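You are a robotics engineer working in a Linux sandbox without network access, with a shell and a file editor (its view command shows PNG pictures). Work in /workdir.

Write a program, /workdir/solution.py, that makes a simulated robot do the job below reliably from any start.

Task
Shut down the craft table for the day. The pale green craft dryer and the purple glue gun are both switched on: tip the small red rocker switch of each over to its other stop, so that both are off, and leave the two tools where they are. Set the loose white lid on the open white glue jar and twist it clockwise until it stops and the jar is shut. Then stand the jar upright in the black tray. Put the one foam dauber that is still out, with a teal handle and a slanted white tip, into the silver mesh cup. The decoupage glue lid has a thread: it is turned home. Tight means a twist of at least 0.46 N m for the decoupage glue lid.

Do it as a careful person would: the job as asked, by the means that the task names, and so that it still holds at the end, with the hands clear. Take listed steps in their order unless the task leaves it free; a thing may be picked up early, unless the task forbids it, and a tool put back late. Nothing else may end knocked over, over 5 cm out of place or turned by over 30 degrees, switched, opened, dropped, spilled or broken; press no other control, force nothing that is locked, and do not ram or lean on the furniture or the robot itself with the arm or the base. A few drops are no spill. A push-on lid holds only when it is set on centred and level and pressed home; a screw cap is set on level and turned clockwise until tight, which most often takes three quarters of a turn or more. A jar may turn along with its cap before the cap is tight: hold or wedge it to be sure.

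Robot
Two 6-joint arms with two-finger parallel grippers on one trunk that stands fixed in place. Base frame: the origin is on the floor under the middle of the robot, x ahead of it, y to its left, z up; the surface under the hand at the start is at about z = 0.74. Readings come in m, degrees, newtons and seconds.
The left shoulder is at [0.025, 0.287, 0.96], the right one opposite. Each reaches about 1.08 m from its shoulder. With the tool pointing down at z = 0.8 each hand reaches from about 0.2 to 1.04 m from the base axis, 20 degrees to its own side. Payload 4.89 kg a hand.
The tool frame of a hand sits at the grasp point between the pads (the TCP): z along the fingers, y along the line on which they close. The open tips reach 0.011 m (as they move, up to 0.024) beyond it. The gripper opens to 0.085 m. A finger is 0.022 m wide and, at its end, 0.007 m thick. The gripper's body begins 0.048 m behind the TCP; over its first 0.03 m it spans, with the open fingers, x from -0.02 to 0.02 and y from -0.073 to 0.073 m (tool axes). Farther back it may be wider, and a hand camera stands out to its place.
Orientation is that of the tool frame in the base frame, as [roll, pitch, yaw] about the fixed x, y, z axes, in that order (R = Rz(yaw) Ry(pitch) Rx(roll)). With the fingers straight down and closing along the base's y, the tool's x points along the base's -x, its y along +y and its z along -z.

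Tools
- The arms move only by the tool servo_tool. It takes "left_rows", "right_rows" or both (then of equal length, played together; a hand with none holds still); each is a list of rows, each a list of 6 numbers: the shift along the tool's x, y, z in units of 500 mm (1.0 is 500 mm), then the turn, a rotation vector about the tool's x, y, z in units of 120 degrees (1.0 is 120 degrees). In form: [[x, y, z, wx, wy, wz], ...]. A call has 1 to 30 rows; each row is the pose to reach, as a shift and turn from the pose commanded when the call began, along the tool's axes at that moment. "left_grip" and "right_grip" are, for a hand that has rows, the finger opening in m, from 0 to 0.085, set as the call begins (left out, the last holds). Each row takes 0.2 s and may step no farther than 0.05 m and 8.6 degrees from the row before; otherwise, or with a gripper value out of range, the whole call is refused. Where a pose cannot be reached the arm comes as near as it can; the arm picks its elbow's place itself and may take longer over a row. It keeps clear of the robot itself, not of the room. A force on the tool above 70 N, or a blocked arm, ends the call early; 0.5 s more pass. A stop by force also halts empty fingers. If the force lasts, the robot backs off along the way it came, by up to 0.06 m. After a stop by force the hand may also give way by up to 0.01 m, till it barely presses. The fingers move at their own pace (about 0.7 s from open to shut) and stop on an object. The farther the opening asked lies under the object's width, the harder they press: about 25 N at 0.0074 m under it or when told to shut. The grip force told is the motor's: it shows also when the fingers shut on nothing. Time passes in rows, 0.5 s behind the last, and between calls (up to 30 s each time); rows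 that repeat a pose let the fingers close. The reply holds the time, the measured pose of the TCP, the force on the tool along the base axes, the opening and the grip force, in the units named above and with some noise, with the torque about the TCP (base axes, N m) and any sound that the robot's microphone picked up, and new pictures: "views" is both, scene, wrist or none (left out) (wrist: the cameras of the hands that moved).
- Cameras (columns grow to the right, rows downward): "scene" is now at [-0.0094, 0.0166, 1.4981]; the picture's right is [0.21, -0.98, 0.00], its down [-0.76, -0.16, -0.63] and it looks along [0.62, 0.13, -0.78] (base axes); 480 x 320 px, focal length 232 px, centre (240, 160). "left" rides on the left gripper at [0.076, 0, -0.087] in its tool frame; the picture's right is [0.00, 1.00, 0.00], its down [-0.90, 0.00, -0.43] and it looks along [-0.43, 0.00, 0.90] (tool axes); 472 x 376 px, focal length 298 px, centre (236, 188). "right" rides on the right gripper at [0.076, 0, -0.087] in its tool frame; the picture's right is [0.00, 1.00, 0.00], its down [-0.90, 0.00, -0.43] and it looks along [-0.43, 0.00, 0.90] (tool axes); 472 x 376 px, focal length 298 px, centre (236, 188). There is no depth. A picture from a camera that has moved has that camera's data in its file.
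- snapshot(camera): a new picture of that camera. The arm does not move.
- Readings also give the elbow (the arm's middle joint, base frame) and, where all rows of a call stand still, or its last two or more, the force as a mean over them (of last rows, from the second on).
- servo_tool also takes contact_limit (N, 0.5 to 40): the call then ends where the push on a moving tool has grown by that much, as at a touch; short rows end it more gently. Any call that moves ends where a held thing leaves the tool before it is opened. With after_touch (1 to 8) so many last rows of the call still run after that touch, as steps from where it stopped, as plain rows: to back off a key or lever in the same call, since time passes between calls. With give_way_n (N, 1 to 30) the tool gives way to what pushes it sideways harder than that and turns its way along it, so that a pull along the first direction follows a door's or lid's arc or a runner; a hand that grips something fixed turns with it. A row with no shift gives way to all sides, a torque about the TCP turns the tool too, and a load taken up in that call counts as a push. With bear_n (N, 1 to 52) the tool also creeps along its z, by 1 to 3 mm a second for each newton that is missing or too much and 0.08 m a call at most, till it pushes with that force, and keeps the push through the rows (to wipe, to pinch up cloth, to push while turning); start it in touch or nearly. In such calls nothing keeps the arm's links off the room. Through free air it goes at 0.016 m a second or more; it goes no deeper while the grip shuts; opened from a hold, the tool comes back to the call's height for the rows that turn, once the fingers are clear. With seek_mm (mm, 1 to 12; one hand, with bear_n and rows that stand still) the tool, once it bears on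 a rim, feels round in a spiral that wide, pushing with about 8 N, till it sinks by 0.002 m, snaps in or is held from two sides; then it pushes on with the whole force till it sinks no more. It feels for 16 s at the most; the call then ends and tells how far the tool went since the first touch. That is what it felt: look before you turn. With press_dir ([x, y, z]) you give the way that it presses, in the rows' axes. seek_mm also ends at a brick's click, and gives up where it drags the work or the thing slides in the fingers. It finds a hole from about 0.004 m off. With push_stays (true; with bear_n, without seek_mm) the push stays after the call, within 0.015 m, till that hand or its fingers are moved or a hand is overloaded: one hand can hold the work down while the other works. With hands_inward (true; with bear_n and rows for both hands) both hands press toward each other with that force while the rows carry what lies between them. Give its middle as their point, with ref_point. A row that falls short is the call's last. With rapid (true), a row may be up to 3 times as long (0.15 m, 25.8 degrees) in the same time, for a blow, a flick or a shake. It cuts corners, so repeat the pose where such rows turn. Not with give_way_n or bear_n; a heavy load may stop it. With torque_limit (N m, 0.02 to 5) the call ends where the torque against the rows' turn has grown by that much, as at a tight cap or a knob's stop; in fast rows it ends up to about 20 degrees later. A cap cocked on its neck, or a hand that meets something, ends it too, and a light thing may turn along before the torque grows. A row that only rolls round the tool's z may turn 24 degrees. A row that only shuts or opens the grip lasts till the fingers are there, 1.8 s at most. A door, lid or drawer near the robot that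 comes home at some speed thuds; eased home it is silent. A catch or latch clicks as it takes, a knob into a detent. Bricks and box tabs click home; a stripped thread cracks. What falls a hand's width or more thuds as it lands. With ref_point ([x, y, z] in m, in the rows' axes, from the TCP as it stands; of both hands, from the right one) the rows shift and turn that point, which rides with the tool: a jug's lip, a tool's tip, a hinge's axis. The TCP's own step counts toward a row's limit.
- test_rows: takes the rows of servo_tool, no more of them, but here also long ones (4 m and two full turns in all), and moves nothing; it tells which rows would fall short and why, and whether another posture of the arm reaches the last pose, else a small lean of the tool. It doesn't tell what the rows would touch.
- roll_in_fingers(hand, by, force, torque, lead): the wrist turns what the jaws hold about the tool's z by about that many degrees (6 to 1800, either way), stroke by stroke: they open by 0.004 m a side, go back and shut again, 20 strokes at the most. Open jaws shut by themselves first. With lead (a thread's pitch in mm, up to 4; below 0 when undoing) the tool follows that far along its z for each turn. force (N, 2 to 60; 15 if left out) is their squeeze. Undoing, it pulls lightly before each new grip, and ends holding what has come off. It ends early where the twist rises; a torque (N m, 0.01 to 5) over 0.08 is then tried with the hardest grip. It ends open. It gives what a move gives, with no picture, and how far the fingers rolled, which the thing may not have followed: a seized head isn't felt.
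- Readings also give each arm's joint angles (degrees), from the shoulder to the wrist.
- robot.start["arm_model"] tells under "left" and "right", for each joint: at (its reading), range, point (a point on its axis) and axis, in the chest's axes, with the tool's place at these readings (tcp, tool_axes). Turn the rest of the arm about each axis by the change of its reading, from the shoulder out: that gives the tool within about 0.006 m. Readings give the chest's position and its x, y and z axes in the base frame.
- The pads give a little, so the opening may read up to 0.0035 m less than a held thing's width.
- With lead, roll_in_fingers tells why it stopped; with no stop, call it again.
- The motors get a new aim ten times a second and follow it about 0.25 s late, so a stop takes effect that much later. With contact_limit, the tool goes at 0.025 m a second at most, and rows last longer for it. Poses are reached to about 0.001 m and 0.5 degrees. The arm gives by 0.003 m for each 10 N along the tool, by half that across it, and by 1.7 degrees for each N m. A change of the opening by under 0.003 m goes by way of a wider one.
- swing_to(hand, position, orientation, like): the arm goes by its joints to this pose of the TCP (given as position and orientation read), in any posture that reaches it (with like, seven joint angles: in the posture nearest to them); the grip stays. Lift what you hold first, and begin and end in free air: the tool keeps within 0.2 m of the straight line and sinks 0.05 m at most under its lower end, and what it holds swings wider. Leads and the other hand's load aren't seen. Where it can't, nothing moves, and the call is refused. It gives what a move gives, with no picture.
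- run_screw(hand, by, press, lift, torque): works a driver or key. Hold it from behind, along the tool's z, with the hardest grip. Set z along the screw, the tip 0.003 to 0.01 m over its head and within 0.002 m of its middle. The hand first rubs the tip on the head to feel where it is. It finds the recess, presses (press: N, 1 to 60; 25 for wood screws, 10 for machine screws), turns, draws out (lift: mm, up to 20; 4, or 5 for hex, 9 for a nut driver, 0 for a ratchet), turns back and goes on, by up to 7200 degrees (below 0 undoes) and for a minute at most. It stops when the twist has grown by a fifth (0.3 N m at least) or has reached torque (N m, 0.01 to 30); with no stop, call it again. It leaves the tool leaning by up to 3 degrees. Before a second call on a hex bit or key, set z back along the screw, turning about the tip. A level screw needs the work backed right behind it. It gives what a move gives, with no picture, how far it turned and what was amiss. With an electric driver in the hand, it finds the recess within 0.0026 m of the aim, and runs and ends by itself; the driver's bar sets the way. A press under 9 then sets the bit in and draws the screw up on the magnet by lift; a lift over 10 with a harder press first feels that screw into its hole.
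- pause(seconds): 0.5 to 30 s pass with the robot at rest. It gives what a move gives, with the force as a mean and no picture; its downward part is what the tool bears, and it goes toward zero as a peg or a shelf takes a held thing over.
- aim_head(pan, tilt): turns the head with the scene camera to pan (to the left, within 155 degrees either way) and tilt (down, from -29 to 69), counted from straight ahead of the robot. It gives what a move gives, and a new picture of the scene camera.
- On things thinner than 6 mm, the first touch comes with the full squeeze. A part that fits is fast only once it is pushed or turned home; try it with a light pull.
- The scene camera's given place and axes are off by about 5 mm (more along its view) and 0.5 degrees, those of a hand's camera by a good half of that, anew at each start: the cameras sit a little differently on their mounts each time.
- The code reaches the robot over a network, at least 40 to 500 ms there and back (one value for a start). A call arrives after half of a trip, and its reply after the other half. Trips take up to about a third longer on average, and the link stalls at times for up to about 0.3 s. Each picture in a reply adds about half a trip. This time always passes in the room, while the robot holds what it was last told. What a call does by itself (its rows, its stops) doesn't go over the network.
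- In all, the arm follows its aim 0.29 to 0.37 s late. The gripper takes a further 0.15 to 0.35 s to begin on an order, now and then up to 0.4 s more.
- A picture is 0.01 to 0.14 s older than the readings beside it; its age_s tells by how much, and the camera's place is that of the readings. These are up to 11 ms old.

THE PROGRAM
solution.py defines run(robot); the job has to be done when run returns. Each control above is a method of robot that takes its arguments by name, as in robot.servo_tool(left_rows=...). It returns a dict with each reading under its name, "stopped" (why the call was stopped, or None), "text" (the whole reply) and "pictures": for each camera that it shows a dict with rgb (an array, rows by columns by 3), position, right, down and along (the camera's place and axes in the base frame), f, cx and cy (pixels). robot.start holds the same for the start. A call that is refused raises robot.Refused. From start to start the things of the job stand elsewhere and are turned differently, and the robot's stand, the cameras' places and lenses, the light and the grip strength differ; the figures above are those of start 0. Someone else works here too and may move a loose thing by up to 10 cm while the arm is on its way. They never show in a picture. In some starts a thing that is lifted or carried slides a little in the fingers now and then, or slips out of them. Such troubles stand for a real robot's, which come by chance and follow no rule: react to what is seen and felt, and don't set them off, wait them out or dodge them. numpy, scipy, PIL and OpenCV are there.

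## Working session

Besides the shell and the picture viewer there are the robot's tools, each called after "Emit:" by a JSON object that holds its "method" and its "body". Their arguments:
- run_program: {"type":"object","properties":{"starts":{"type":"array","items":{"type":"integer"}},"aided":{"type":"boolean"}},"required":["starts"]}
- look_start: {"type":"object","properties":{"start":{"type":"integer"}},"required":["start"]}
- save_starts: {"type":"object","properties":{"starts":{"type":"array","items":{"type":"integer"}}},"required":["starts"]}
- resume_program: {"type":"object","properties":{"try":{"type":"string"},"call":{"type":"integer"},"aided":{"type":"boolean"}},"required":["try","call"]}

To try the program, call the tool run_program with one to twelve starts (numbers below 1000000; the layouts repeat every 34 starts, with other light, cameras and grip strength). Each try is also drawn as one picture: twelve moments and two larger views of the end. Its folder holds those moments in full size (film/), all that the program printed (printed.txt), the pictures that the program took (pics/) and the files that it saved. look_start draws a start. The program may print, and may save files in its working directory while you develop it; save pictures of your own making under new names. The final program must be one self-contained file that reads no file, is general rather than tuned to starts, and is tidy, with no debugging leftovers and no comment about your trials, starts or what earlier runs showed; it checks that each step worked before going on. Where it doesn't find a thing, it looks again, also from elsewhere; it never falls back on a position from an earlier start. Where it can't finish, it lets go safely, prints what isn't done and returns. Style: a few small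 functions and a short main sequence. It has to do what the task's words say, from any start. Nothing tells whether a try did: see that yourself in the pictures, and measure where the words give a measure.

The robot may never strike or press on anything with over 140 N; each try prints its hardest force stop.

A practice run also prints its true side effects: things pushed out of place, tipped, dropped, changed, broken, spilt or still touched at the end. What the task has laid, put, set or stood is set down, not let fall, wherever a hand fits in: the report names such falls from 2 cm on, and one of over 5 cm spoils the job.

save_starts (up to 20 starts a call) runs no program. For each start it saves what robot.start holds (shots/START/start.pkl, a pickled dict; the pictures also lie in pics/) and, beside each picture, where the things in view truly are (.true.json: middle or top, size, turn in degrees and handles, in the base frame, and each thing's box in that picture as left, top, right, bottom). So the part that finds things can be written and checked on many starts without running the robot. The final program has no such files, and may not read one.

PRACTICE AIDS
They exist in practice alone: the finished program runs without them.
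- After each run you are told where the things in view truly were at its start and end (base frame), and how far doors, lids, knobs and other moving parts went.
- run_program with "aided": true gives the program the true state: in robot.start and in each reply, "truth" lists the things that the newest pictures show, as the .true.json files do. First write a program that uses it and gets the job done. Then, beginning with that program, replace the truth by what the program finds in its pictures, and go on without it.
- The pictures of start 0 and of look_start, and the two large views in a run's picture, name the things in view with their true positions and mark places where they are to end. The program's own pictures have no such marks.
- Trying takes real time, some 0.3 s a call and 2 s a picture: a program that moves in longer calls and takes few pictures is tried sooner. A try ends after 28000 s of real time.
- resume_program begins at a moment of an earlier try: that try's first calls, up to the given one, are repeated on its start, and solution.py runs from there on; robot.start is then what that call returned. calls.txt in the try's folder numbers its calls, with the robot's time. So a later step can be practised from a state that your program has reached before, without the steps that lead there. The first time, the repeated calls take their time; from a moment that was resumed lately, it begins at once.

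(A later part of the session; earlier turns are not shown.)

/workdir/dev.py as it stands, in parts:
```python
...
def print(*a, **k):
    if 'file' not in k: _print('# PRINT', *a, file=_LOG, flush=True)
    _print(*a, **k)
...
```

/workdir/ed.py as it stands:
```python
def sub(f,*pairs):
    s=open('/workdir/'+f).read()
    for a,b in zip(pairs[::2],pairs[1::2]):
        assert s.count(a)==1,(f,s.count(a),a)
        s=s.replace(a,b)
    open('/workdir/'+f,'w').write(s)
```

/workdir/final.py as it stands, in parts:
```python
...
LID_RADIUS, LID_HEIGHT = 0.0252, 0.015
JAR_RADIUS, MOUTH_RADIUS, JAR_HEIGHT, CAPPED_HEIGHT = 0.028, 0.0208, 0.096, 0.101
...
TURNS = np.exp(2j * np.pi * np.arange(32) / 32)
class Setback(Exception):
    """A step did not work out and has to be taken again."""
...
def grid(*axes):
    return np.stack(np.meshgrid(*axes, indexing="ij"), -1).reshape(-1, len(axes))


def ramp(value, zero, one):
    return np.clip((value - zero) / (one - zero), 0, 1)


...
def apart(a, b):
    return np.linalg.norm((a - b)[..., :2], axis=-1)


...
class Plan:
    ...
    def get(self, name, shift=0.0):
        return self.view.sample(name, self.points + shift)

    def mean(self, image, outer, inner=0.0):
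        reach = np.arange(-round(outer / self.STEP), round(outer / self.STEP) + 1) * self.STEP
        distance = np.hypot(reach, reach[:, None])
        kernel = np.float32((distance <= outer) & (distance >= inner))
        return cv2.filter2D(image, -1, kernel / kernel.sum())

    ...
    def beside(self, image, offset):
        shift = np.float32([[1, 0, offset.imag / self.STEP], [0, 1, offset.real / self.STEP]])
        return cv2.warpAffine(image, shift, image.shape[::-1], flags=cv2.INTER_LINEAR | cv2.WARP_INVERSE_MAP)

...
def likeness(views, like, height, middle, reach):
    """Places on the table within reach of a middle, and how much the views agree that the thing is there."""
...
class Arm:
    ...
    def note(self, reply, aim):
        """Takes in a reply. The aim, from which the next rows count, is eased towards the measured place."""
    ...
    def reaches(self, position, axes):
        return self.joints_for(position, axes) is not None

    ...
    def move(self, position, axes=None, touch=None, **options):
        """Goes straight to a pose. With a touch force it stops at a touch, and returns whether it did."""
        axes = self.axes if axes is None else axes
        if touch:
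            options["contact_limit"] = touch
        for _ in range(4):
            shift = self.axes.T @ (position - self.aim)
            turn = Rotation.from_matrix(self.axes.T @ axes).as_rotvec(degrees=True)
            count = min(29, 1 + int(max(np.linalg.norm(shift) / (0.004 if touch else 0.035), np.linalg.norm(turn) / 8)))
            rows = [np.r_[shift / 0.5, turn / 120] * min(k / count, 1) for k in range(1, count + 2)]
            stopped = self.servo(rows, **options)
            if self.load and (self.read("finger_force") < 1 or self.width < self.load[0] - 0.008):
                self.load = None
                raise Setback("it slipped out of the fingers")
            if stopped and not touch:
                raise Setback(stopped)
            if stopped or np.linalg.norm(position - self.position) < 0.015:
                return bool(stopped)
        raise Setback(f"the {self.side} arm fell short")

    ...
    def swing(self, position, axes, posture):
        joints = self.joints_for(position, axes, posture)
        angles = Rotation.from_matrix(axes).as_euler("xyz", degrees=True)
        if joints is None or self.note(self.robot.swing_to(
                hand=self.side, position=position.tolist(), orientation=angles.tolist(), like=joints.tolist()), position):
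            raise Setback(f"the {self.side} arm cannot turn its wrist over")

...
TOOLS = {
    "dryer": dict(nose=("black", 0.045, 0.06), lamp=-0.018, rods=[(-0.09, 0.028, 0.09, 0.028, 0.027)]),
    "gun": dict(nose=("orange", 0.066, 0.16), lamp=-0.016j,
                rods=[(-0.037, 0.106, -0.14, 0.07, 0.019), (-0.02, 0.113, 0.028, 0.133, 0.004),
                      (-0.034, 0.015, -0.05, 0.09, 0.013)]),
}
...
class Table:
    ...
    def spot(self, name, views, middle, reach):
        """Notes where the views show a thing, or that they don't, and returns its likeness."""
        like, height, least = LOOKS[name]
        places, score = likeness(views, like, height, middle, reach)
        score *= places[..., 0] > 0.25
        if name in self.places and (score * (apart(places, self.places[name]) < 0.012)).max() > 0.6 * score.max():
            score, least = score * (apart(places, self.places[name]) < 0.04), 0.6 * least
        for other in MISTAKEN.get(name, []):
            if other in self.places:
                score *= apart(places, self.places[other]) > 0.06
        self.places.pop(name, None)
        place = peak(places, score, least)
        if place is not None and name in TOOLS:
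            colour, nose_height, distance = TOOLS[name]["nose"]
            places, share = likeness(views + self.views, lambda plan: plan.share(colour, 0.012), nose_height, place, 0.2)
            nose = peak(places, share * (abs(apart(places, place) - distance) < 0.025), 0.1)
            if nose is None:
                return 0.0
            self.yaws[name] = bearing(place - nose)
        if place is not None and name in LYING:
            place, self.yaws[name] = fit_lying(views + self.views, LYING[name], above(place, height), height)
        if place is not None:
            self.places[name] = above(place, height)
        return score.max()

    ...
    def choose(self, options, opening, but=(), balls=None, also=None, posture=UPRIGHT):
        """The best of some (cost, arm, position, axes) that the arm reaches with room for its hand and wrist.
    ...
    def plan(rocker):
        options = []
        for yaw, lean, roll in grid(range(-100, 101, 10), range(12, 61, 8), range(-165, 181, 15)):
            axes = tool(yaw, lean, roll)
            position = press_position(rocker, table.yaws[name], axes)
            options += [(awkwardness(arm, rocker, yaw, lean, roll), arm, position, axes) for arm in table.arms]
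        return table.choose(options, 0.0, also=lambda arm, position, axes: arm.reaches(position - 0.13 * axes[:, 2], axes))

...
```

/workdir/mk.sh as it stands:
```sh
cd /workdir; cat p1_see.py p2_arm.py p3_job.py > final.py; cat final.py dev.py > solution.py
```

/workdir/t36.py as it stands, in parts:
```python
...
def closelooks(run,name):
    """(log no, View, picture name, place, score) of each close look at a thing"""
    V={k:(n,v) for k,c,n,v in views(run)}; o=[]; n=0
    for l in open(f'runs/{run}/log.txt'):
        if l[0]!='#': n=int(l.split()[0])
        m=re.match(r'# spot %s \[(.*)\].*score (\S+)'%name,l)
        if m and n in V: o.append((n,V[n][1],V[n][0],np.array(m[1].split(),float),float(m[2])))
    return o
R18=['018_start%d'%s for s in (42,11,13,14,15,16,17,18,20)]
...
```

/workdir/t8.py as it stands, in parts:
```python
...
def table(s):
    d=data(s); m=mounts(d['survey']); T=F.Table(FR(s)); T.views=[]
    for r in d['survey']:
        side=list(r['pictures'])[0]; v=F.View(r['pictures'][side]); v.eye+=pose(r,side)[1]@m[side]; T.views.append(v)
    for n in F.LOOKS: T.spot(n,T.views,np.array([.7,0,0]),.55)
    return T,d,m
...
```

```bash
cd /workdir && cat p3_job.py; cat dev.py
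```

```text
# ---------------------------------------------------------------- the steps

TIGHT = 0.7
SEATED, ON_LID, ON_JAR, ON_FOAM, BESIDE_JAR = 0.112, 0.0245, 0.074, 0.078, 0.054
PAD = 0.011
YAWS = range(-90, 91, 15)
# name: (its name when fallen, how it is held, height of the held point before and after a quarter turn)
FALLEN = {"lid": ("upturned lid", BY_LID, 0.017, LID_RADIUS),
          "capped jar": ("lying jar", BY_JAR, JAR_RADIUS, 0.045),
          "dauber": ("lying dauber", BY_HANDLE, 0.017, 0.02)}


def awkwardness(arm, place, yaw, lean=0, roll=0):
    """A cost that favours the nearer arm and a plain, upright hand."""
    return -20 * arm.sign * place[1] + 0.02 * abs(yaw) + 0.15 * lean + 0.02 * abs(roll)


def press_position(rocker, yaw, axes):
    """Where the tool is when its lowest fingertip corner is just over the raised end of a rocker."""
    corners = grid([-0.01, 0.01], [-0.007, 0.007], [0.024]) @ axes.T
    weight = np.exp(-corners[:, 2] / 0.001 + corners[:, 2].min() / 0.001)
    return rocker + 0.009 * heading(yaw) + 0.008 * UP - weight @ corners / weight.sum()


def lamp_lit(view, name, rocker, yaw):
    lamp = TOOLS[name]["lamp"] * np.exp(1j * np.radians(yaw))
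    return view.sample("lamp", rocker + level(lamp + np.outer(np.linspace(0, 0.009, 7), TURNS))).max() > 0.39


def switch_off(table, name):
    def plan(rocker):
        options = []
        for yaw, lean, roll in grid(range(-100, 101, 10), range(12, 61, 8), range(-165, 181, 15)):
            axes = tool(yaw, lean, roll)
            position = press_position(rocker, table.yaws[name], axes)
            options += [(awkwardness(arm, rocker, yaw, lean, roll), arm, position, axes) for arm in table.arms]
        return table.choose(options, 0.0, also=lambda arm, position, axes: arm.reaches(position - 0.13 * axes[:, 2], axes))

    arm, axes, view = table.approach(name, plan, 0.13)
    lookout, yaw = arm.position, table.yaws[name]
    rocker = fit_rectangle(view, "rocker", table.find(name), ROCKER_SIZE, yaw, 0)[0]
    position = press_position(rocker, yaw, axes)
    arm.grip(0.0)
    arm.move(position - 0.09 * axes[:, 2], axes)
    arm.settle(position, axes)
    touched = arm.move(position - 0.016 * UP, touch=4)
    clicked = "click" in arm.reply["text"]
    arm.move(position, axes)
    arm.move(lookout, axes)
    if lamp_lit(arm.look(), name, rocker, yaw) or not (touched or clicked):
        raise Setback("its lamp is still lit")
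    arm.park()


def level_options(table, place, height, yaws=YAWS):
    return [(awkwardness(arm, place, yaw), arm, above(place, height), tool(yaw)) for arm in table.arms for yaw in yaws]


def free_place(table, but):
    """The place in the middle of the table that has the most bare room around it."""
    places, bare = likeness(table.views, lambda plan: plan.share("bare", 0.1), 0, np.array([0.52, 0, 0]), 0.18)
    places, balls = places.reshape(-1, 3), table.obstacles([but])
    room = (cdist(places, balls[:, :3]) - balls[:, 3]).min(1)
    return places[np.argmax(bare.ravel() * ramp(room, 0, 0.14))]


def carry(arm, start, axes, end, end_axes, hold):
    """Takes a thing by a point on its axis and sets that point down elsewhere, turning it with the hand."""
    arm.take(start - PAD * axes[:, 2], axes, hold)
    height = start[2] - TABLE + (0.07 if apart(start, end) < 0.04 else 0.15)
    end = end - PAD * end_axes[:, 2]
    arm.travel(end + 0.025 * UP, end_axes, height=height)
    if not arm.move(end - 0.012 * UP, touch=3):
        raise Setback("it met no table")
    arm.grip(hold.opening)


def move_to_middle(table, name, height, hold):
    """Stands an upright thing on a free place that both hands can reach."""
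    spot = free_place(table, name)
    arm, axes, _ = table.approach(name, lambda place: table.choose(
        level_options(table, place, height), hold.opening, but=[name]), 0.1, 0.06 * (name == "dauber"))
    arm.move(above(table.find(name), height + 0.06), axes)
    carry(arm, above(table.find(name), height - PAD), axes, above(spot, height - PAD), axes, hold)
    table.survey()


def stand_up(table, name):
    """Takes a fallen thing to a free place and tips it upright there; an upturned lid needs two quarter turns."""
    fallen, hold, low, high = FALLEN[name]
    spot = free_place(table, name)
    arm, axes, _ = table.approach(fallen, lambda place: table.choose(
        level_options(table, place, low + PAD, [table.yaws[fallen]] if fallen in LYING else YAWS), hold.opening,
        but=[name], also=lambda arm, position, axes: arm.reaches(above(position, 0.2), axes)), 0.11, -0.02)
    options = [(0.01 * abs(yaw), arm, above(spot, 0.024), tool(yaw + 180, 55, 180)) for yaw in range(-75, 76, 15)]
    _, _, tipped = table.choose(options, OPEN, but=[name])
    yaw = bearing(-tipped[:, 2])
    axes = tool(table.yaws[fallen]) if fallen in LYING else axes
    carry(arm, above(table.find(fallen), low), axes, above(spot, low), tool(yaw), hold)
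    carry(arm, above(spot, low), tool(yaw, 35), above(spot, high), tipped, hold)
    if name == "lid":
        carry(arm, above(spot, high) - 0.018 * heading(yaw), tool(yaw, 35), above(spot, low), tipped, hold)
    arm.grip(OPEN)
    arm.move(above(arm.position, 0.15))
    table.survey()


def seat_lid(arm, mouth, axes):
    """Lowers the lid onto the jar's mouth, feeling round it if it lands on the rim."""
    for offset in [0, 1, -1, 1j, -1j, 2, -2]:
        aim = mouth + 0.0016 * (offset.real * axes[:, 0] + offset.imag * axes[:, 1])
        arm.settle(above(aim, SEATED + 0.013), axes)
        if arm.move(above(aim, SEATED - 0.006), touch=3) and arm.position[2] < TABLE + SEATED + 0.003:
            return
        arm.move(above(aim, SEATED + 0.018), axes)
    raise Setback("the lid does not go on")


def set_lid(table):
    if "capped jar" in table.places and "open jar" not in table.places:
        return
    if "upturned lid" in table.places:
        stand_up(table, "lid")
    jar = table.find("open jar")
    arm, axes, view = table.approach("lid", lambda lid: table.choose(
        level_options(table, lid, ON_LID), 0.07, also=lambda arm, _, axes: arm.reaches(above(jar, 0.23), axes)), 0.09)
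    lid = fit_circle(view, table.find("lid"), LID_RADIUS)
    arm.take(above(lid, ON_LID), axes, BY_LID)
    offset = (arm.position - lid) * [1, 1, 0]
    _, _, view = table.approach("open jar", lambda jar: (arm, above(jar, SEATED), axes), 0.04, -0.04, 0.15)
    mouth = fit_circle(view, table.find("open jar"), MOUTH_RADIUS, light=False)
    arm.move(above(mouth, SEATED + 0.03), axes)
    seat_lid(arm, mouth + offset, axes)
    arm.grip(0.07)
    arm.move(above(mouth, 0.21), axes, grip=OPEN)
    table.places["capped jar"] = table.places.pop("open jar")
    if not table.recheck("capped jar", arm.look()):
        raise Setback("the lid does not sit on the jar")
    del table.places["lid"]


def twist_home(arm, lid, yaw):
    """Turns the lid clockwise, stroke by stroke, until it resists with the twist that makes it tight."""
    for stroke in range(8):
        arm.settle(above(lid, SEATED - min(stroke, 3) * 0.001), tool(yaw + 55), grip=0.064)
        slack = arm.read("ft_torque")[2]
        arm.grip(0.0)
        if abs(arm.width - 2 * LID_RADIUS) > 0.004:
            raise Setback("the fingers did not get hold of the lid")
        turned, twist, most = 0, 0, 0
        while turned < 105:
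            step = np.clip((TIGHT - twist) / 0.035, 3, 110 - turned)
            arm.servo(np.array([[0, 0, 0, 0, 0, step / 120]] * 2), bear_n=4)
            turned, twist = turned + step, arm.read("ft_torque")[2] - slack
            most = max(most, twist)
            if twist >= TIGHT:
                return
        if most >= 0.85 * TIGHT:
            return
        arm.grip(0.064)
        arm.move(arm.aim, tool(yaw + 55))
    raise Setback("the lid keeps turning")


def tighten_lid(table):
    def turner_fits(holder, position, axes):
        yaw, turner = bearing(axes[:, 2]), table.other(holder)
        return (all(turner.reaches(above(position, h), tool(yaw + a)) for h, a in grid([SEATED, 0.23], [-58, 58]))
                and holder.joints_for(position - 0.09 * axes[:, 2], axes, FLIPPED) is not None)

    jar = table.find("capped jar")
    options = [(0.05 * abs(yaw + 45 * arm.sign), arm, above(jar, BESIDE_JAR), tool(yaw, 78, 180))
               for arm in table.arms for yaw in range(-90, 91, 10)]
    holder, position, axes = table.choose(options, OPEN, but=["capped jar"], also=turner_fits, posture=FLIPPED)
    turner, yaw = table.other(holder), bearing(axes[:, 2])
    table.clear_hands()
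    holder.swing(position - 0.09 * axes[:, 2] + 0.23 * UP, axes, FLIPPED)
    holder.move(position - 0.09 * axes[:, 2] + 0.08 * UP, axes)
    holder.settle(position - 0.09 * axes[:, 2], axes)
    turner.travel(above(jar, 0.21), tool(yaw), height=0.3)
    view = turner.look()
    if not table.recheck("capped jar", view):
        raise Setback("the jar has been moved")
    jar = fit_circle(view, table.find("capped jar"), LID_RADIUS)
    holder.settle(above(jar, BESIDE_JAR) + 0.003 * axes[:, 2], axes)
    holder.grip(0.0)
    view = turner.look()
    if abs(holder.width - 2 * JAR_RADIUS) > 0.005 or not table.recheck("capped jar", view):
        raise Setback("the fingers did not get hold of the jar")
    lid = fit_circle(view, table.find("capped jar"), LID_RADIUS)
    turner.move(above(lid, 0.17), tool(yaw + 55))
    twist_home(turner, lid, yaw)
    table.clear_hands()


def check_tray(view, earlier, tray, yaw):
    """Makes sure that the tray's edges, as far as a jar over it leaves them in sight, are where they were."""
    outline, outward = (level(a * np.exp(1j * np.radians(yaw))) for a in rectangle(TRAY_SIZE))
    sides = tray + outline + np.multiply.outer([-0.012, 0.012], outward)
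    now, before = (np.subtract(*v.sample("black", sides)) for v in (view, earlier))
    if np.average(now, weights=before.clip(0.01) * (outline @ view.axes[1] < -0.02)) < 0.6:
        raise Setback("the tray is not where it was")


def at_tray(table, place):
    return likeness(table.views, lambda plan: plan.share("black", 0.045, 0.03), 0.005, place, 0.004)[1].max() > 0.2


def stow_jar(table):
    if table.setbacks and "capped jar" not in table.places and "open jar" not in table.places:
        stand_up(table, "capped jar")
    if table.setbacks and at_tray(table, table.find("capped jar")):
        move_to_middle(table, "capped jar", ON_JAR, BY_JAR)
    jar = table.find("capped jar")
    arm, axes, tray_view = table.approach("tray", lambda tray: table.choose(
        level_options(table, tray, ON_JAR), 0.075, but=["capped jar"],
        also=lambda arm, _, axes: arm.reaches(above(jar, 0.23), axes)), 0.17)
    tray, yaw = fit_rectangle(tray_view, "black", table.find("tray"), TRAY_SIZE, 90, 90)
    _, axes, view = table.approach("capped jar", lambda jar: table.choose(
        [option for option in level_options(table, jar, ON_JAR) if option[1] is arm], 0.08, but=["capped jar"]), 0.13)
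    jar = fit_circle(view, table.find("capped jar"), LID_RADIUS)
    arm.take(above(jar, ON_JAR), axes, BY_JAR)
    way = np.linspace(above(jar, 0.06), above(tray, 0.06), 30)
    balls = table.obstacles(but=["capped jar"])
    lift = 0.045 if (cdist(way, balls[:, :3]) - balls[:, 3]).min() > 0.055 else 0.125
    arm.move(above(jar, ON_JAR + lift))
    arm.move(above(tray, ON_JAR + lift))
    check_tray(arm.look(), tray_view, tray, yaw)
    arm.move(above(tray, ON_JAR + 0.03), axes)
    if not arm.move(above(tray, ON_JAR - 0.01), touch=3):
        raise Setback("the jar met no floor")
    arm.grip(0.08)
    arm.move(above(tray, 0.24), axes)
    view = arm.look()
    table.places["capped jar"] = tray
    if not table.recheck("capped jar", view):
        raise Setback("the jar does not stand in the tray")
    check_tray(view, tray_view, tray, yaw)
    arm.park()


def tips_in_cup(views, cup):
    """The tops of the round daubers that are already in the cup."""
    heights = np.arange(0.068, 0.1, 0.005)
    maps = [likeness(views, like_tip, height, cup, 0.028) for height in heights]
    places = maps[0][0] + heights[:, None, None, None] * UP
    score = ndimage.gaussian_filter(np.array([score for _, score in maps]), (0, 1, 1))
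    tips = []
    while score.max() > 0.45 and len(tips) < 2:
        tips.append(places[np.unravel_index(score.argmax(), score.shape)])
        score *= apart(places, tips[-1]) > 0.026
    return tips


def headings(axes):
    return [Rotation.from_euler("z", angle, degrees=True).as_matrix() @ axes for angle in range(-135, 136, 15)]


def plan_drop(table, arm, cup, tips):
    """A pose that stands the dauber in the cup's free place with the fingers clear of the tips there.

    Also gives the way from the dauber's foot to the tool, in tool axes."""
    away = sum((cup - tip for tip in tips), np.zeros(3)) * [1, 1, 0]
    away /= np.linalg.norm(away) + 1e-6
    spot = above(cup + 0.02 * away, 0.004)
    rim = np.c_[above(cup, CUP_HEIGHT - 0.005) + (CUP_RADIUS + 0.012) * level(TURNS), np.full(len(TURNS), 0.008)]
    balls = np.vstack([rim] + [rod(above(tip, 0.03), tip - 0.004 * UP, DAUBER_RADIUS) for tip in tips])
    options = []
    for yaw, lean, askew, aside, short in grid([-25, 0, 25], range(0, 41, 10), [-12, -6, 0, 6, 12], [0, 0.004], [0, 0.008, 0.016]):
        across = (bearing(away) + askew + 90) % 180 - 90
        axes = tool(yaw, lean, yaw - across)
        position = spot + aside * away + (ON_FOAM + short) * UP - 0.015 * axes[:, 2]
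        options.append((awkwardness(arm, cup, yaw, lean) + 700 * short, arm, position, axes))

    def gets_there(arm, position, axes):
        fetch = above(table.find("dauber"), 0.23)
        return arm.reaches(position + 0.125 * UP, axes) and any(arm.reaches(fetch, turned) for turned in headings(axes))
    _, position, axes = table.choose(options, 0.03, but=["cup", "dauber"], balls=balls, also=gets_there)
    return position, axes, np.r_[(position - spot)[:2], ON_FOAM - 0.015 * axes[2, 2]] @ axes


def stow_dauber(table):
    if table.setbacks and "lying dauber" in table.places:
        stand_up(table, "dauber")
    arm = table.arms[int(table.find("cup")[1] < 0)]
    if not arm.reaches(above(table.find("dauber"), 0.25), tool(-45 * arm.sign, 10)):
        move_to_middle(table, "dauber", ON_FOAM + 0.01, BY_FOAM)
    _, _, view = table.approach("cup", lambda cup: (arm, arm.over(cup, tool(0, 5), 0.23), tool(0, 5)), 0.0)
    cup = table.find("cup")
    drop, drop_axes, offset = plan_drop(table, arm, cup, tips_in_cup(3 * [view] + table.views, cup))
    _, axes, _ = table.approach("dauber", lambda dauber: table.choose(
        [(abs(axes - tool()).sum(), arm, above(dauber, 0) + axes @ offset, axes) for axes in headings(drop_axes)],
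        0.06, but=["dauber"], also=lambda arm, position, axes: arm.reaches(position + 0.12 * UP, axes)), 0.065, 0.06)
    position = above(table.find("dauber"), 0) + axes @ offset
    arm.move(position - 0.05 * axes[:, 2], axes)
    arm.take(position, axes, BY_FOAM)
    arm.travel(drop + 0.125 * UP, drop_axes, height=0.24)
    if not table.recheck("cup", arm.look()):
        raise Setback("the cup has been moved")
    arm.move(drop + 0.11 * UP, drop_axes)
    arm.move(drop, drop_axes, touch=2.5)
    if arm.position[2] > drop[2] + 0.012:
        raise Setback("the dauber does not go into the cup")
    for _ in range(3):
        arm.grip(0.034)
        arm.move(drop + 0.04 * UP, drop_axes, touch=10)
        arm.grip(0.0)
        if arm.width < 0.002:
            break
        arm.move(drop, drop_axes, touch=2.5)
    arm.move(drop + 0.125 * UP, drop_axes)
    if table.spot("dauber", [arm.look()], cup, 0.14) > 0.3:
        raise Setback("the dauber is not in the cup")
    arm.park()


def find_all(table):
    for name in ("dryer", "gun", "lid", "open jar", "tray", "cup", "dauber"):
        table.find(name)


def attempt(table, step, tries=5):
    """Takes a step, and after each setback lets go, looks afresh and takes it again."""
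    for table.setbacks in range(tries):
        try:
            if not table.views:
                table.survey()
            step(table)
            return True
        except (Setback, table.arms[0].robot.Refused) as reason:
            print("Setback:", reason)
            table.views = []
    return False


def run(robot):
    table = Table(robot)
    attempt(table, find_all, tries=2)
    chores = [[("switch off the craft dryer", lambda table: switch_off(table, "dryer"))],
              [("switch off the glue gun", lambda table: switch_off(table, "gun"))],
              [("set the lid on the jar", set_lid), ("twist the lid tight", tighten_lid),
               ("stand the jar in the tray", stow_jar)],
              [("put the dauber into the cup", stow_dauber)]]
    for steps in chores:
        while steps and attempt(table, steps[0][1]):
            steps.pop(0)
    try:
        table.clear_hands()
    except (Setback, robot.Refused) as reason:
        print("The hands could not go home:", reason)
    left = [name for steps in chores for name, _ in steps]
    print("Not done: " + "; ".join(left) if left else "All done.")


# ---- dev logging (not part of the final program)
import time as _time
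_LOG = open('log.txt', 'w')
np.set_printoptions(precision=4, suppress=True, linewidth=200)
def _log(*a): print(*a, file=_LOG, flush=True)
_n = [0]
_note = Arm.note
def _note2(self, reply, aim):
    r = _note(self, reply, aim)
    if reply['time'] > 0 and reply is not self.robot.start:
        _n[0] += 1
        import sys
        f = sys._getframe(1); names = []
        while f and f.f_code.co_name not in ('attempt', 'run', 'safe'):
            names.append(f.f_code.co_name); f = f.f_back
        heard = [l for l in reply['text'].split('\n') if 'heard' in l]
        _log(_n[0], self.side[0], '<'.join(n for n in names if n not in ('servo', '<lambda>', '_look2', '_move2')), self.position, 'F', self.read('force'), 'Tz', self.read('ft_torque')[2], 'w', self.width, self.read('finger_force'), *heard, (r or '')[:150])
    return r
Arm.note = _note2
_choose = Table.choose
def _choose2(self, *a, **k):
    t = _time.process_time(); b = _choose(self, *a, **k); z = b[2][:, 2]
    e = Rotation.from_matrix(b[2]).as_euler('ZYZ', degrees=True) if z[2] > -.999 else [bearing(-b[2][:, 0]), 180, 0]
    _log('# choose', b[0].side, b[1], 'yaw/lean/roll', round(e[0]), round(180 - e[1]), round(e[2]), 'cpu', round(_time.process_time() - t, 1)); return b
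Table.choose = _choose2
_spot = Table.spot
def _spot2(self, name, *a):
    r = _spot(self, name, *a); _log('# spot', name, self.places.get(name), round(self.yaws.get(name, 0)) or '', 'score', round(float(r), 2)); return r
Table.spot = _spot2
_sc = [0]; _peak = peak
def peak(places, score, least):
    if least != 0.1: _sc[0] = float(score.max())
    return _peak(places, score, least)
_fit = fit_outline
def fit_outline(*a, **k):
    r = _fit(*a, **k); _log('# fit', a[1], r[0], round(r[1], 1), 'moved', (r[0] - a[2])[:2] * 1000); return r
_print = print
def print(*a, **k):
    if 'file' not in k: _print('# PRINT', *a, file=_LOG, flush=True)
    _print(*a, **k)
import warnings; warnings.filterwarnings('ignore', 'Gimbal')
```

```bash
cd /workdir && cat t36.py; cat ed.py; ls runs 2>/dev/null | tail; ls; ls -d */ 
```

```text
from t9 import *
from final import *
def closelooks(run,name):
    """(log no, View, picture name, place, score) of each close look at a thing"""
    V={k:(n,v) for k,c,n,v in views(run)}; o=[]; n=0
    for l in open(f'runs/{run}/log.txt'):
        if l[0]!='#': n=int(l.split()[0])
        m=re.match(r'# spot %s \[(.*)\].*score (\S+)'%name,l)
        if m and n in V: o.append((n,V[n][1],V[n][0],np.array(m[1].split(),float),float(m[2])))
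    return o
R18=['018_start%d'%s for s in (42,11,13,14,15,16,17,18,20)]
if __name__=='__main__':
    A=sorted([(s,run,n,v,nm,p) for run in R18 for n,v,nm,p,s in closelooks(run,'capped jar')],key=lambda x:x[0]); ims=[]
    for s,run,n,v,nm,p in A[:10]:
        span=np.arange(-.06,.06,.002); P=above(p,0)+level(span[:,None]+1j*span); pl=Plan(v,P,CAPPED_HEIGHT)
        g=pl.get('soft'); bl=pl.mean(abs(g-pl.mean(g,.006)),.02)[30,30]; bu=(pl.mean(g,.01)-pl.mean(g,.021,.017))[30,30]
        print(run,n,s,'disc %.2f blotch %.3f bulge %.3f grey %.2f'%(pl.disc(LID_RADIUS)[29:32,29:32].max(),bl,bu,pl.mean(g,.02)[30,30]))
        q=rd(run,nm); uv=proj(q,p); ims.append(crop(q['rgb'],uv[0],uv[1],150,150,1.8))
    sheet(ims,5,'o.png')
def sub(f,*pairs):
    s=open('/workdir/'+f).read()
    for a,b in zip(pairs[::2],pairs[1::2]):
        assert s.count(a)==1,(f,s.count(a),a)
        s=s.replace(a,b)
    open('/workdir/'+f,'w').write(s)
018_start11
018_start13
018_start14
018_start15
018_start16
018_start17
018_start18
018_start20
018_start4
018_start42
a.txt
arm.py
b.txt
base.py
d1.py
d2.py
d3.py
dev.py
e1.py
e2.py
e3.py
e4.py
e5.py
e6.py
e7.py
ed.py
exp.py
final.py
geo.py
lg.sh
mk.sh
o.png
p1_see.py
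p2_arm.py
p3_job.py
pics
runs
see.py
shots
sm.py
solution.py
start0
t1.py
t10.py
t11.py
t12.py
t13.py
t14.py
t15.py
t16.py
t17.py
t18.py
t19.py
t2.py
t20.py
t21.py
t22.py
t23.py
t24.py
t25.py
t26.py
t27.py
t28.py
t29.py
t3.py
t30.py
t31.py
t32.py
t33.py
t34.py
t35.py
t36.py
t4.py
t5.py
t6.py
t7.py
t8.py
t9.py
tools.py
v
x1.py
pics/
runs/
shots/
start0/
v/
```

```bash
cd /workdir && cat t9.py; cat t31.py; cat sm.py; cat lg.sh
```

```text
from tools import *
import glob,re,sys,json
import final as F
np.set_printoptions(precision=2,suppress=True,linewidth=200)
def looks(run):
    """(log number, side, function chain, picture) for each look of a run"""
    L=[l for l in open(f'runs/{run}/log.txt') if re.match(r'\d+ . look',l)]
    f=[x.split('/')[-1][:-4] for x in sorted(glob.glob(f'runs/{run}/pics/*.png')) if '/000_' not in x]
    assert len(L)==len(f),(len(L),len(f))
    return [(int(l.split()[0]),l.split()[1],l.split()[2],n) for l,n in zip(L,f)]
def mounts(run):
    lk=looks(run); m={}
    for s,side in (('l','left'),('r','right')):
        K=next(i for i,x in enumerate(lk) if x[1]=='r'); ns=[n for _,k,c,n in lk if k==s][:K]; vs=[F.View(rd(run,n)) for n in ns]
        v=vs[-1]; CA=np.array([[0,1,0],[-.9,0,-.43],[-.43,0,.9]]); 
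        j=[l for l in open(f'runs/{run}/log.txt') if re.match(r'\d+ %s look'%s,l)][K-1]
        pos=np.array(j.split('[')[1].split(']')[0].split(),float)
        ang=np.arctan2(.43,.9); CA=np.array([[0,1,0],[-np.cos(ang),0,-np.sin(ang)],[-np.sin(ang),0,np.cos(ang)]])
        axes=v.axes.T@CA
        m[s]=v.axes@axes@F.mount_error(vs,pos,axes)
    return m
def views(run):
    m=mounts(run); o=[]
    for k,s,c,n in looks(run):
        v=F.View(rd(run,n)); v.eye+=m[s]@v.axes; o.append((k,c,n,v))
    return o
def start(run): return int(run.split('start')[1])
def off(s):
    t=truth(s%34); return C(t,'cup')*0+np.r_[(C(t,'dryer')-[.946,-.226,0])[:2],0] if N['dryer'] in t else np.r_[(C(t,'gun')-[1.019,-.005,0])[:2],0]
RUNS=['010_start0']+['011_start%d'%s for s in (2,3,5,10,19,22)]
if __name__=='__main__':
  ims=[]
  for run in RUNS:
    o=off(start(run)); 
    for k,c,n in [(k,c,n) for k,s,c,n in looks(run) if 'switch_off' in c][:4]:
        p=rd(run,n); X=np.array([.946,-.226,.803] if k<39 and p['position'][1]-o[1]<-.13 and k<33 or k<38 and 'approach' not in c else [1.019,-.005,.754])+o
        uv=proj(p,X); ims.append(crop(p['rgb'],uv[0],uv[1],70,60,3.5))
    print(run,[ (np.array(l.split('[')[1].split(']')[0].split(),float)-o-x)[:2]*1000 for l,x in zip([l for l in open(f'runs/{run}/log.txt') if 'fit rocker' in l],([.946,-.226,0],[1.019,-.005,0]))],[l.split('roll')[-1].split('cpu')[0] for l in open(f'runs/{run}/log.txt') if 'choose' in l][:2])
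  sheet(ims,8,'o.png')
from t9 import *
from final import *
from t8 import FR
def surveys(run):
    out=[];cur=[];last=None
    for k,c,n,v in views(run):
        s=n.split('_')[1]
        if 'look<survey' not in c: continue
        if s=='left' and last=='right': out.append(cur); cur=[]
        cur.append(v); last=s
    return out+[cur]
def test(run,idx,names):
    SV=surveys(run)
    for i in idx:
        T=Table(FR(0)); S=T.views=SV[i]; o=[]
        for n in ['open jar','capped jar','cup','blue tub']+names:
            s=T.spot(n,S,np.array([.7,0,0]),.55)
            if n in names or n=='capped jar': o.append(f"{n[:3]}{n[-3:]} {s:.2f}"+(f" {np.round(T.places[n][:2]*1000)} {T.yaws.get(n,0):.0f}" if n in T.places else ''))
        print(run,i,*o,sep=' | ',flush=True)
NM=['lid','dauber','upturned lid','lying jar','lying dauber']
if __name__=='__main__':
    if sys.argv[1]=='a': test('015_start5',range(6),NM); test('015_start2',[0,1,2],NM)
    else:
        test('014_start10',[0,1,2,3],NM)
        for s in (1,4,6,7,8,9,19,22,37): test(f'014_start{s}',[0],NM)
import sys,glob,re
for d in sorted(glob.glob(f'/workdir/runs/{sys.argv[1]}*'),key=lambda d:int(d.split('start')[1])):
    L=open(d+'/log.txt').read().split('\n'); sc={}; n=0; pr=[]
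    for l in L:
        if l and l[0]!='#': n=int(l.split()[0])
        m=re.match(r'# spot (\w+( jar)?) (None|\[.*\]).* score (\S+)',l)
        if m and m[3]!='None': sc.setdefault(m[1],[]).append(float(m[4]))
        if 'PRINT' in l: pr.append(f'{n}:'+l[8:90])
    seat=sum('move<seat_lid' in l and 'stopped' in l for l in L)
    tw=[float(l.split('Tz')[1].split()[0]) for l in L if re.match(r'\d+ . twist_home',l)]
    print(d.split('start')[1],' '.join(f'{k[:3]}{min(v):.2f}' for k,v in sc.items()).replace('0.','.'),'seat',seat,'tw',len(tw),tw[-3:],'clicks',sum('heard' in l and 'click' in l for l in L),pr)
# usage: lg.sh run_dir [from] [to]
grep -v "survey" /workdir/runs/$1/log.txt | awk -v a=${2:-0} -v b=${3:-9999} '$1!="#"{n=$1} n>=a&&n<=b' | sed 's/  */ /g; s/stopped in row//; s/the force on the tool changed.*/TOUCH/; s/\b0\././g; s/<switch_off//; s/<tighten_lid//; s/<stow_[a-z]*//; s/<set_lid//' | cut -c1-${4:-170}
```

```bash
cd /workdir && cat > t37.py <<'E'
from t36 import *
import final as F
def variants():
    def mk(power,lo,hi):
        def like(plan):
            grey = plan.get("soft")
            blotches = plan.mean(abs(grey - plan.mean(grey, 0.006)), 0.02)
            bulge = plan.mean(grey, 0.01) - plan.mean(grey, 0.021, 0.017)
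            flat = ramp(blotches, 0.02, 0.008) * ramp(bulge, 0.045, 0.015)
            total=0
            for turn in TURNS:
                core, inner, outer = (plan.beside(grey, (LID_RADIUS + e) * turn) for e in (-0.006, -0.002, 0.002))
                crisp = ramp(abs(inner - outer) - abs(core - inner), lo, hi)
                total += np.maximum(ramp(inner - outer, 0.01, 0.06), crisp)
            return (total/32) ** power * flat * ramp(plan.mean(grey, 0.02), 0.7, 0.85)
        return like
    return {'now':mk(3,.002,.015),'sens':mk(3,.001,.008)}
V=variants()
for nm in ('capped jar','open jar'):
    R={k:[] for k in V}; Fl={k:[] for k in V}
    for run in R18:
        for n,v,pn,p,s in closelooks(run,nm):
            for k,like in V.items():
                P,S=likeness([v],like,CAPPED_HEIGHT,p,.14); d=apart(P,p)
                R[k].append((S*(d<.012)).max()); Fl[k].append((S*(d>.04)).max())
    for k in V: print(nm,k,'at',np.sort(R[k])[:8] if nm[0]=='c' else np.sort(R[k])[::-1][:8],'elsewhere',np.sort(Fl[k])[::-1][:8])
E
python3 t37.py
```

```text
capped jar now at [0.46 0.48 0.5  0.52 0.52 0.55 0.56 0.59] elsewhere [0.39 0.38 0.33 0.32 0.3  0.3  0.27 0.26]
capped jar sens at [0.51 0.52 0.53 0.55 0.55 0.62 0.63 0.65] elsewhere [0.47 0.46 0.45 0.44 0.42 0.37 0.36 0.36]
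open jar now at [0. 0. 0. 0. 0. 0. 0. 0.] elsewhere [0.31 0.31 0.3  0.23 0.22 0.22 0.19 0.18]
open jar sens at [0. 0. 0. 0. 0. 0. 0. 0.] elsewhere [0.6  0.43 0.43 0.39 0.32 0.3  0.29 0.26]
```

```bash
cd /workdir && grep -n -B6 -A6 "PRINT" runs/018_start11/log.txt | cut -c1-260 | head -60; awk 'length>120{print FILENAME": "FNR": "length}' p1_see.py p2_arm.py p3_job.py
```

```text
176-# spot capped jar [ 0.4898 -0.0526  0.841 ]  score 0.66
177-# fit grey [ 0.4907 -0.0531  0.841 ] 0.0 moved [ 0.9622 -0.5078]
178-143 r move<settle<take<stow_jar [ 0.4917 -0.0543  0.8152] F [-0.3 -0.1 -0.1] Tz 0.04 w 0.08 0.0 
179-144 r move<settle<take<stow_jar [ 0.4904 -0.0531  0.8141] F [-0.4  0.5  0.1] Tz 0.01 w 0.08 0.0 
180-145 r grip<take<stow_jar [ 0.4904 -0.0532  0.8144] F [0.5 0.7 0.3] Tz 0.03 w 0.0547 41.0 
181-146 r move<stow_jar [ 0.4908 -0.0527  0.8628] F [-1.3 -0.5  7.3] Tz 0.01 w 0.0 31.0 
182:# PRINT Setback: it slipped out of the fingers
183-147 r move<travel<park<clear_hands<survey [ 0.4904 -0.0542  0.8815] F [ 0.2 -0.6 -0.1] Tz -0.04 w 0.0 33.4 stopped in row 3 (right hand): the held thing left the tool; the commanded pose is now the measured one
184:# PRINT Setback: stopped in row 3 (right hand): the held thing left the tool; the commanded pose is now the measured one
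185-148 r move<travel<park<clear_hands<survey [ 0.4897 -0.0552  0.97  ] F [ 0.1  0.  -0.3] Tz -0.01 w 0.0 33.5 
186-149 r move<travel<park<clear_hands<survey [ 0.361  -0.4186  1.0991] F [-0.2 -0.5 -1. ] Tz 0.02 w 0.0849 0.0 
187-150 l move<travel<survey [0.3486 0.2809 1.08  ] F [-0.2 -0.4  0.4] Tz 0.03 w 0.0851 0.0 
188-151 l look<survey [0.3487 0.281  1.0801] F [0.7 0.1 0.3] Tz 0.03 w 0.0851 0.2 
189-152 l move<travel<survey [0.4    0.1699 1.0798] F [-0.1  0.2  0.1] Tz 0.01 w 0.0851 0.0 
190-153 l look<survey [0.3999 0.1702 1.0799] F [ 0.2 -0.1  0.4] Tz -0.03 w 0.0851 0.1 
--
278-217 l grip<stow_dauber [0.8389 0.2804 0.8771] F [-0.1  0.5  1.1] Tz 0.01 w 0.0 32.6 
279-218 l move<stow_dauber [0.8409 0.2771 0.9625] F [-0.2  0.3  1. ] Tz -0.05 w 0.0 32.9 
280-219 l look<stow_dauber [0.841  0.2775 0.9616] F [ 0.4 -0.1  0. ] Tz -0.02 w 0.0 33.2 
281-# spot dauber None  score 0.0
282-220 l move<travel<park<stow_dauber [0.8409 0.2773 0.97  ] F [ 0.5 -1.1 -0.3] Tz 0.0 w 0.0 33.3 
283-221 l move<travel<park<stow_dauber [0.3589 0.4189 1.1004] F [-1.   0.  -0.1] Tz 0.02 w 0.0854 0.1 
284:# PRINT All done.
p2_arm.py: 135: 122
p2_arm.py: 246: 121
p3_job.py: 39: 123
p3_job.py: 271: 131
```

```bash
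cd /workdir && cat > e8.py <<'E'
from ed import sub
sub('p2_arm.py',
'''                raise Setback("it slipped out of the fingers")
''','''                raise Setback("it slipped out of the fingers")
            if stopped and "left the tool" in stopped and not self.load:
                continue
''',
'''        angles = Rotation.from_matrix(axes).as_euler("xyz", degrees=True)
        if joints is None or self.note(self.robot.swing_to(
                hand=self.side, position=position.tolist(), orientation=angles.tolist(), like=joints.tolist()), position):
''','''        angles = Rotation.from_matrix(axes).as_euler("xyz", degrees=True).tolist()
        if joints is None or self.note(self.robot.swing_to(
                hand=self.side, position=position.tolist(), orientation=angles, like=joints.tolist()), position):
''',
'''< 0.04), 0.6 * least''','''< 0.04), 0.4 * least''',
'''            colour, nose_height, distance = TOOLS[name]["nose"]
            places, share = likeness(views + self.views, lambda plan: plan.share(colour, 0.012), nose_height, place, 0.2)
''','''            colour, raised, distance = TOOLS[name]["nose"]
            places, share = likeness(views + self.views, lambda plan: plan.share(colour, 0.012), raised, place, 0.2)
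''',
'''        """Notes where the views show a thing, or that they don't, and returns its likeness."""''',
'''        """Notes where the views show a thing, or that they don't, and returns its likeness.

        A fainter likeness will do at the very place where the thing is expected."""''')
sub('p3_job.py',
'''        return table.choose(options, 0.0, also=lambda arm, position, axes: arm.reaches(position - 0.13 * axes[:, 2], axes))
''','''        return table.choose(options, 0.0, also=lambda arm, at, axes: arm.reaches(at - 0.13 * axes[:, 2], axes))
''',
'''    for yaw, lean, askew, aside, short in grid([-25, 0, 25], range(0, 41, 10), [-12, -6, 0, 6, 12], [0, 0.004], [0, 0.008, 0.016]):
''','''    for yaw, lean, askew, aside, short in grid([-25, 0, 25], range(0, 41, 10), range(-12, 13, 6),
                                               [0, 0.004], [0, 0.008, 0.016]):
''',
'tries=5','tries=6')
E
python3 e8.py && sh mk.sh && python3 -m py_compile solution.py && awk 'length>120' final.py; free -m
```

```text
               total        used        free      shared  buff/cache   available
Mem:            3984         325        3514          13         363        3658
Swap:              0           0           0
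```

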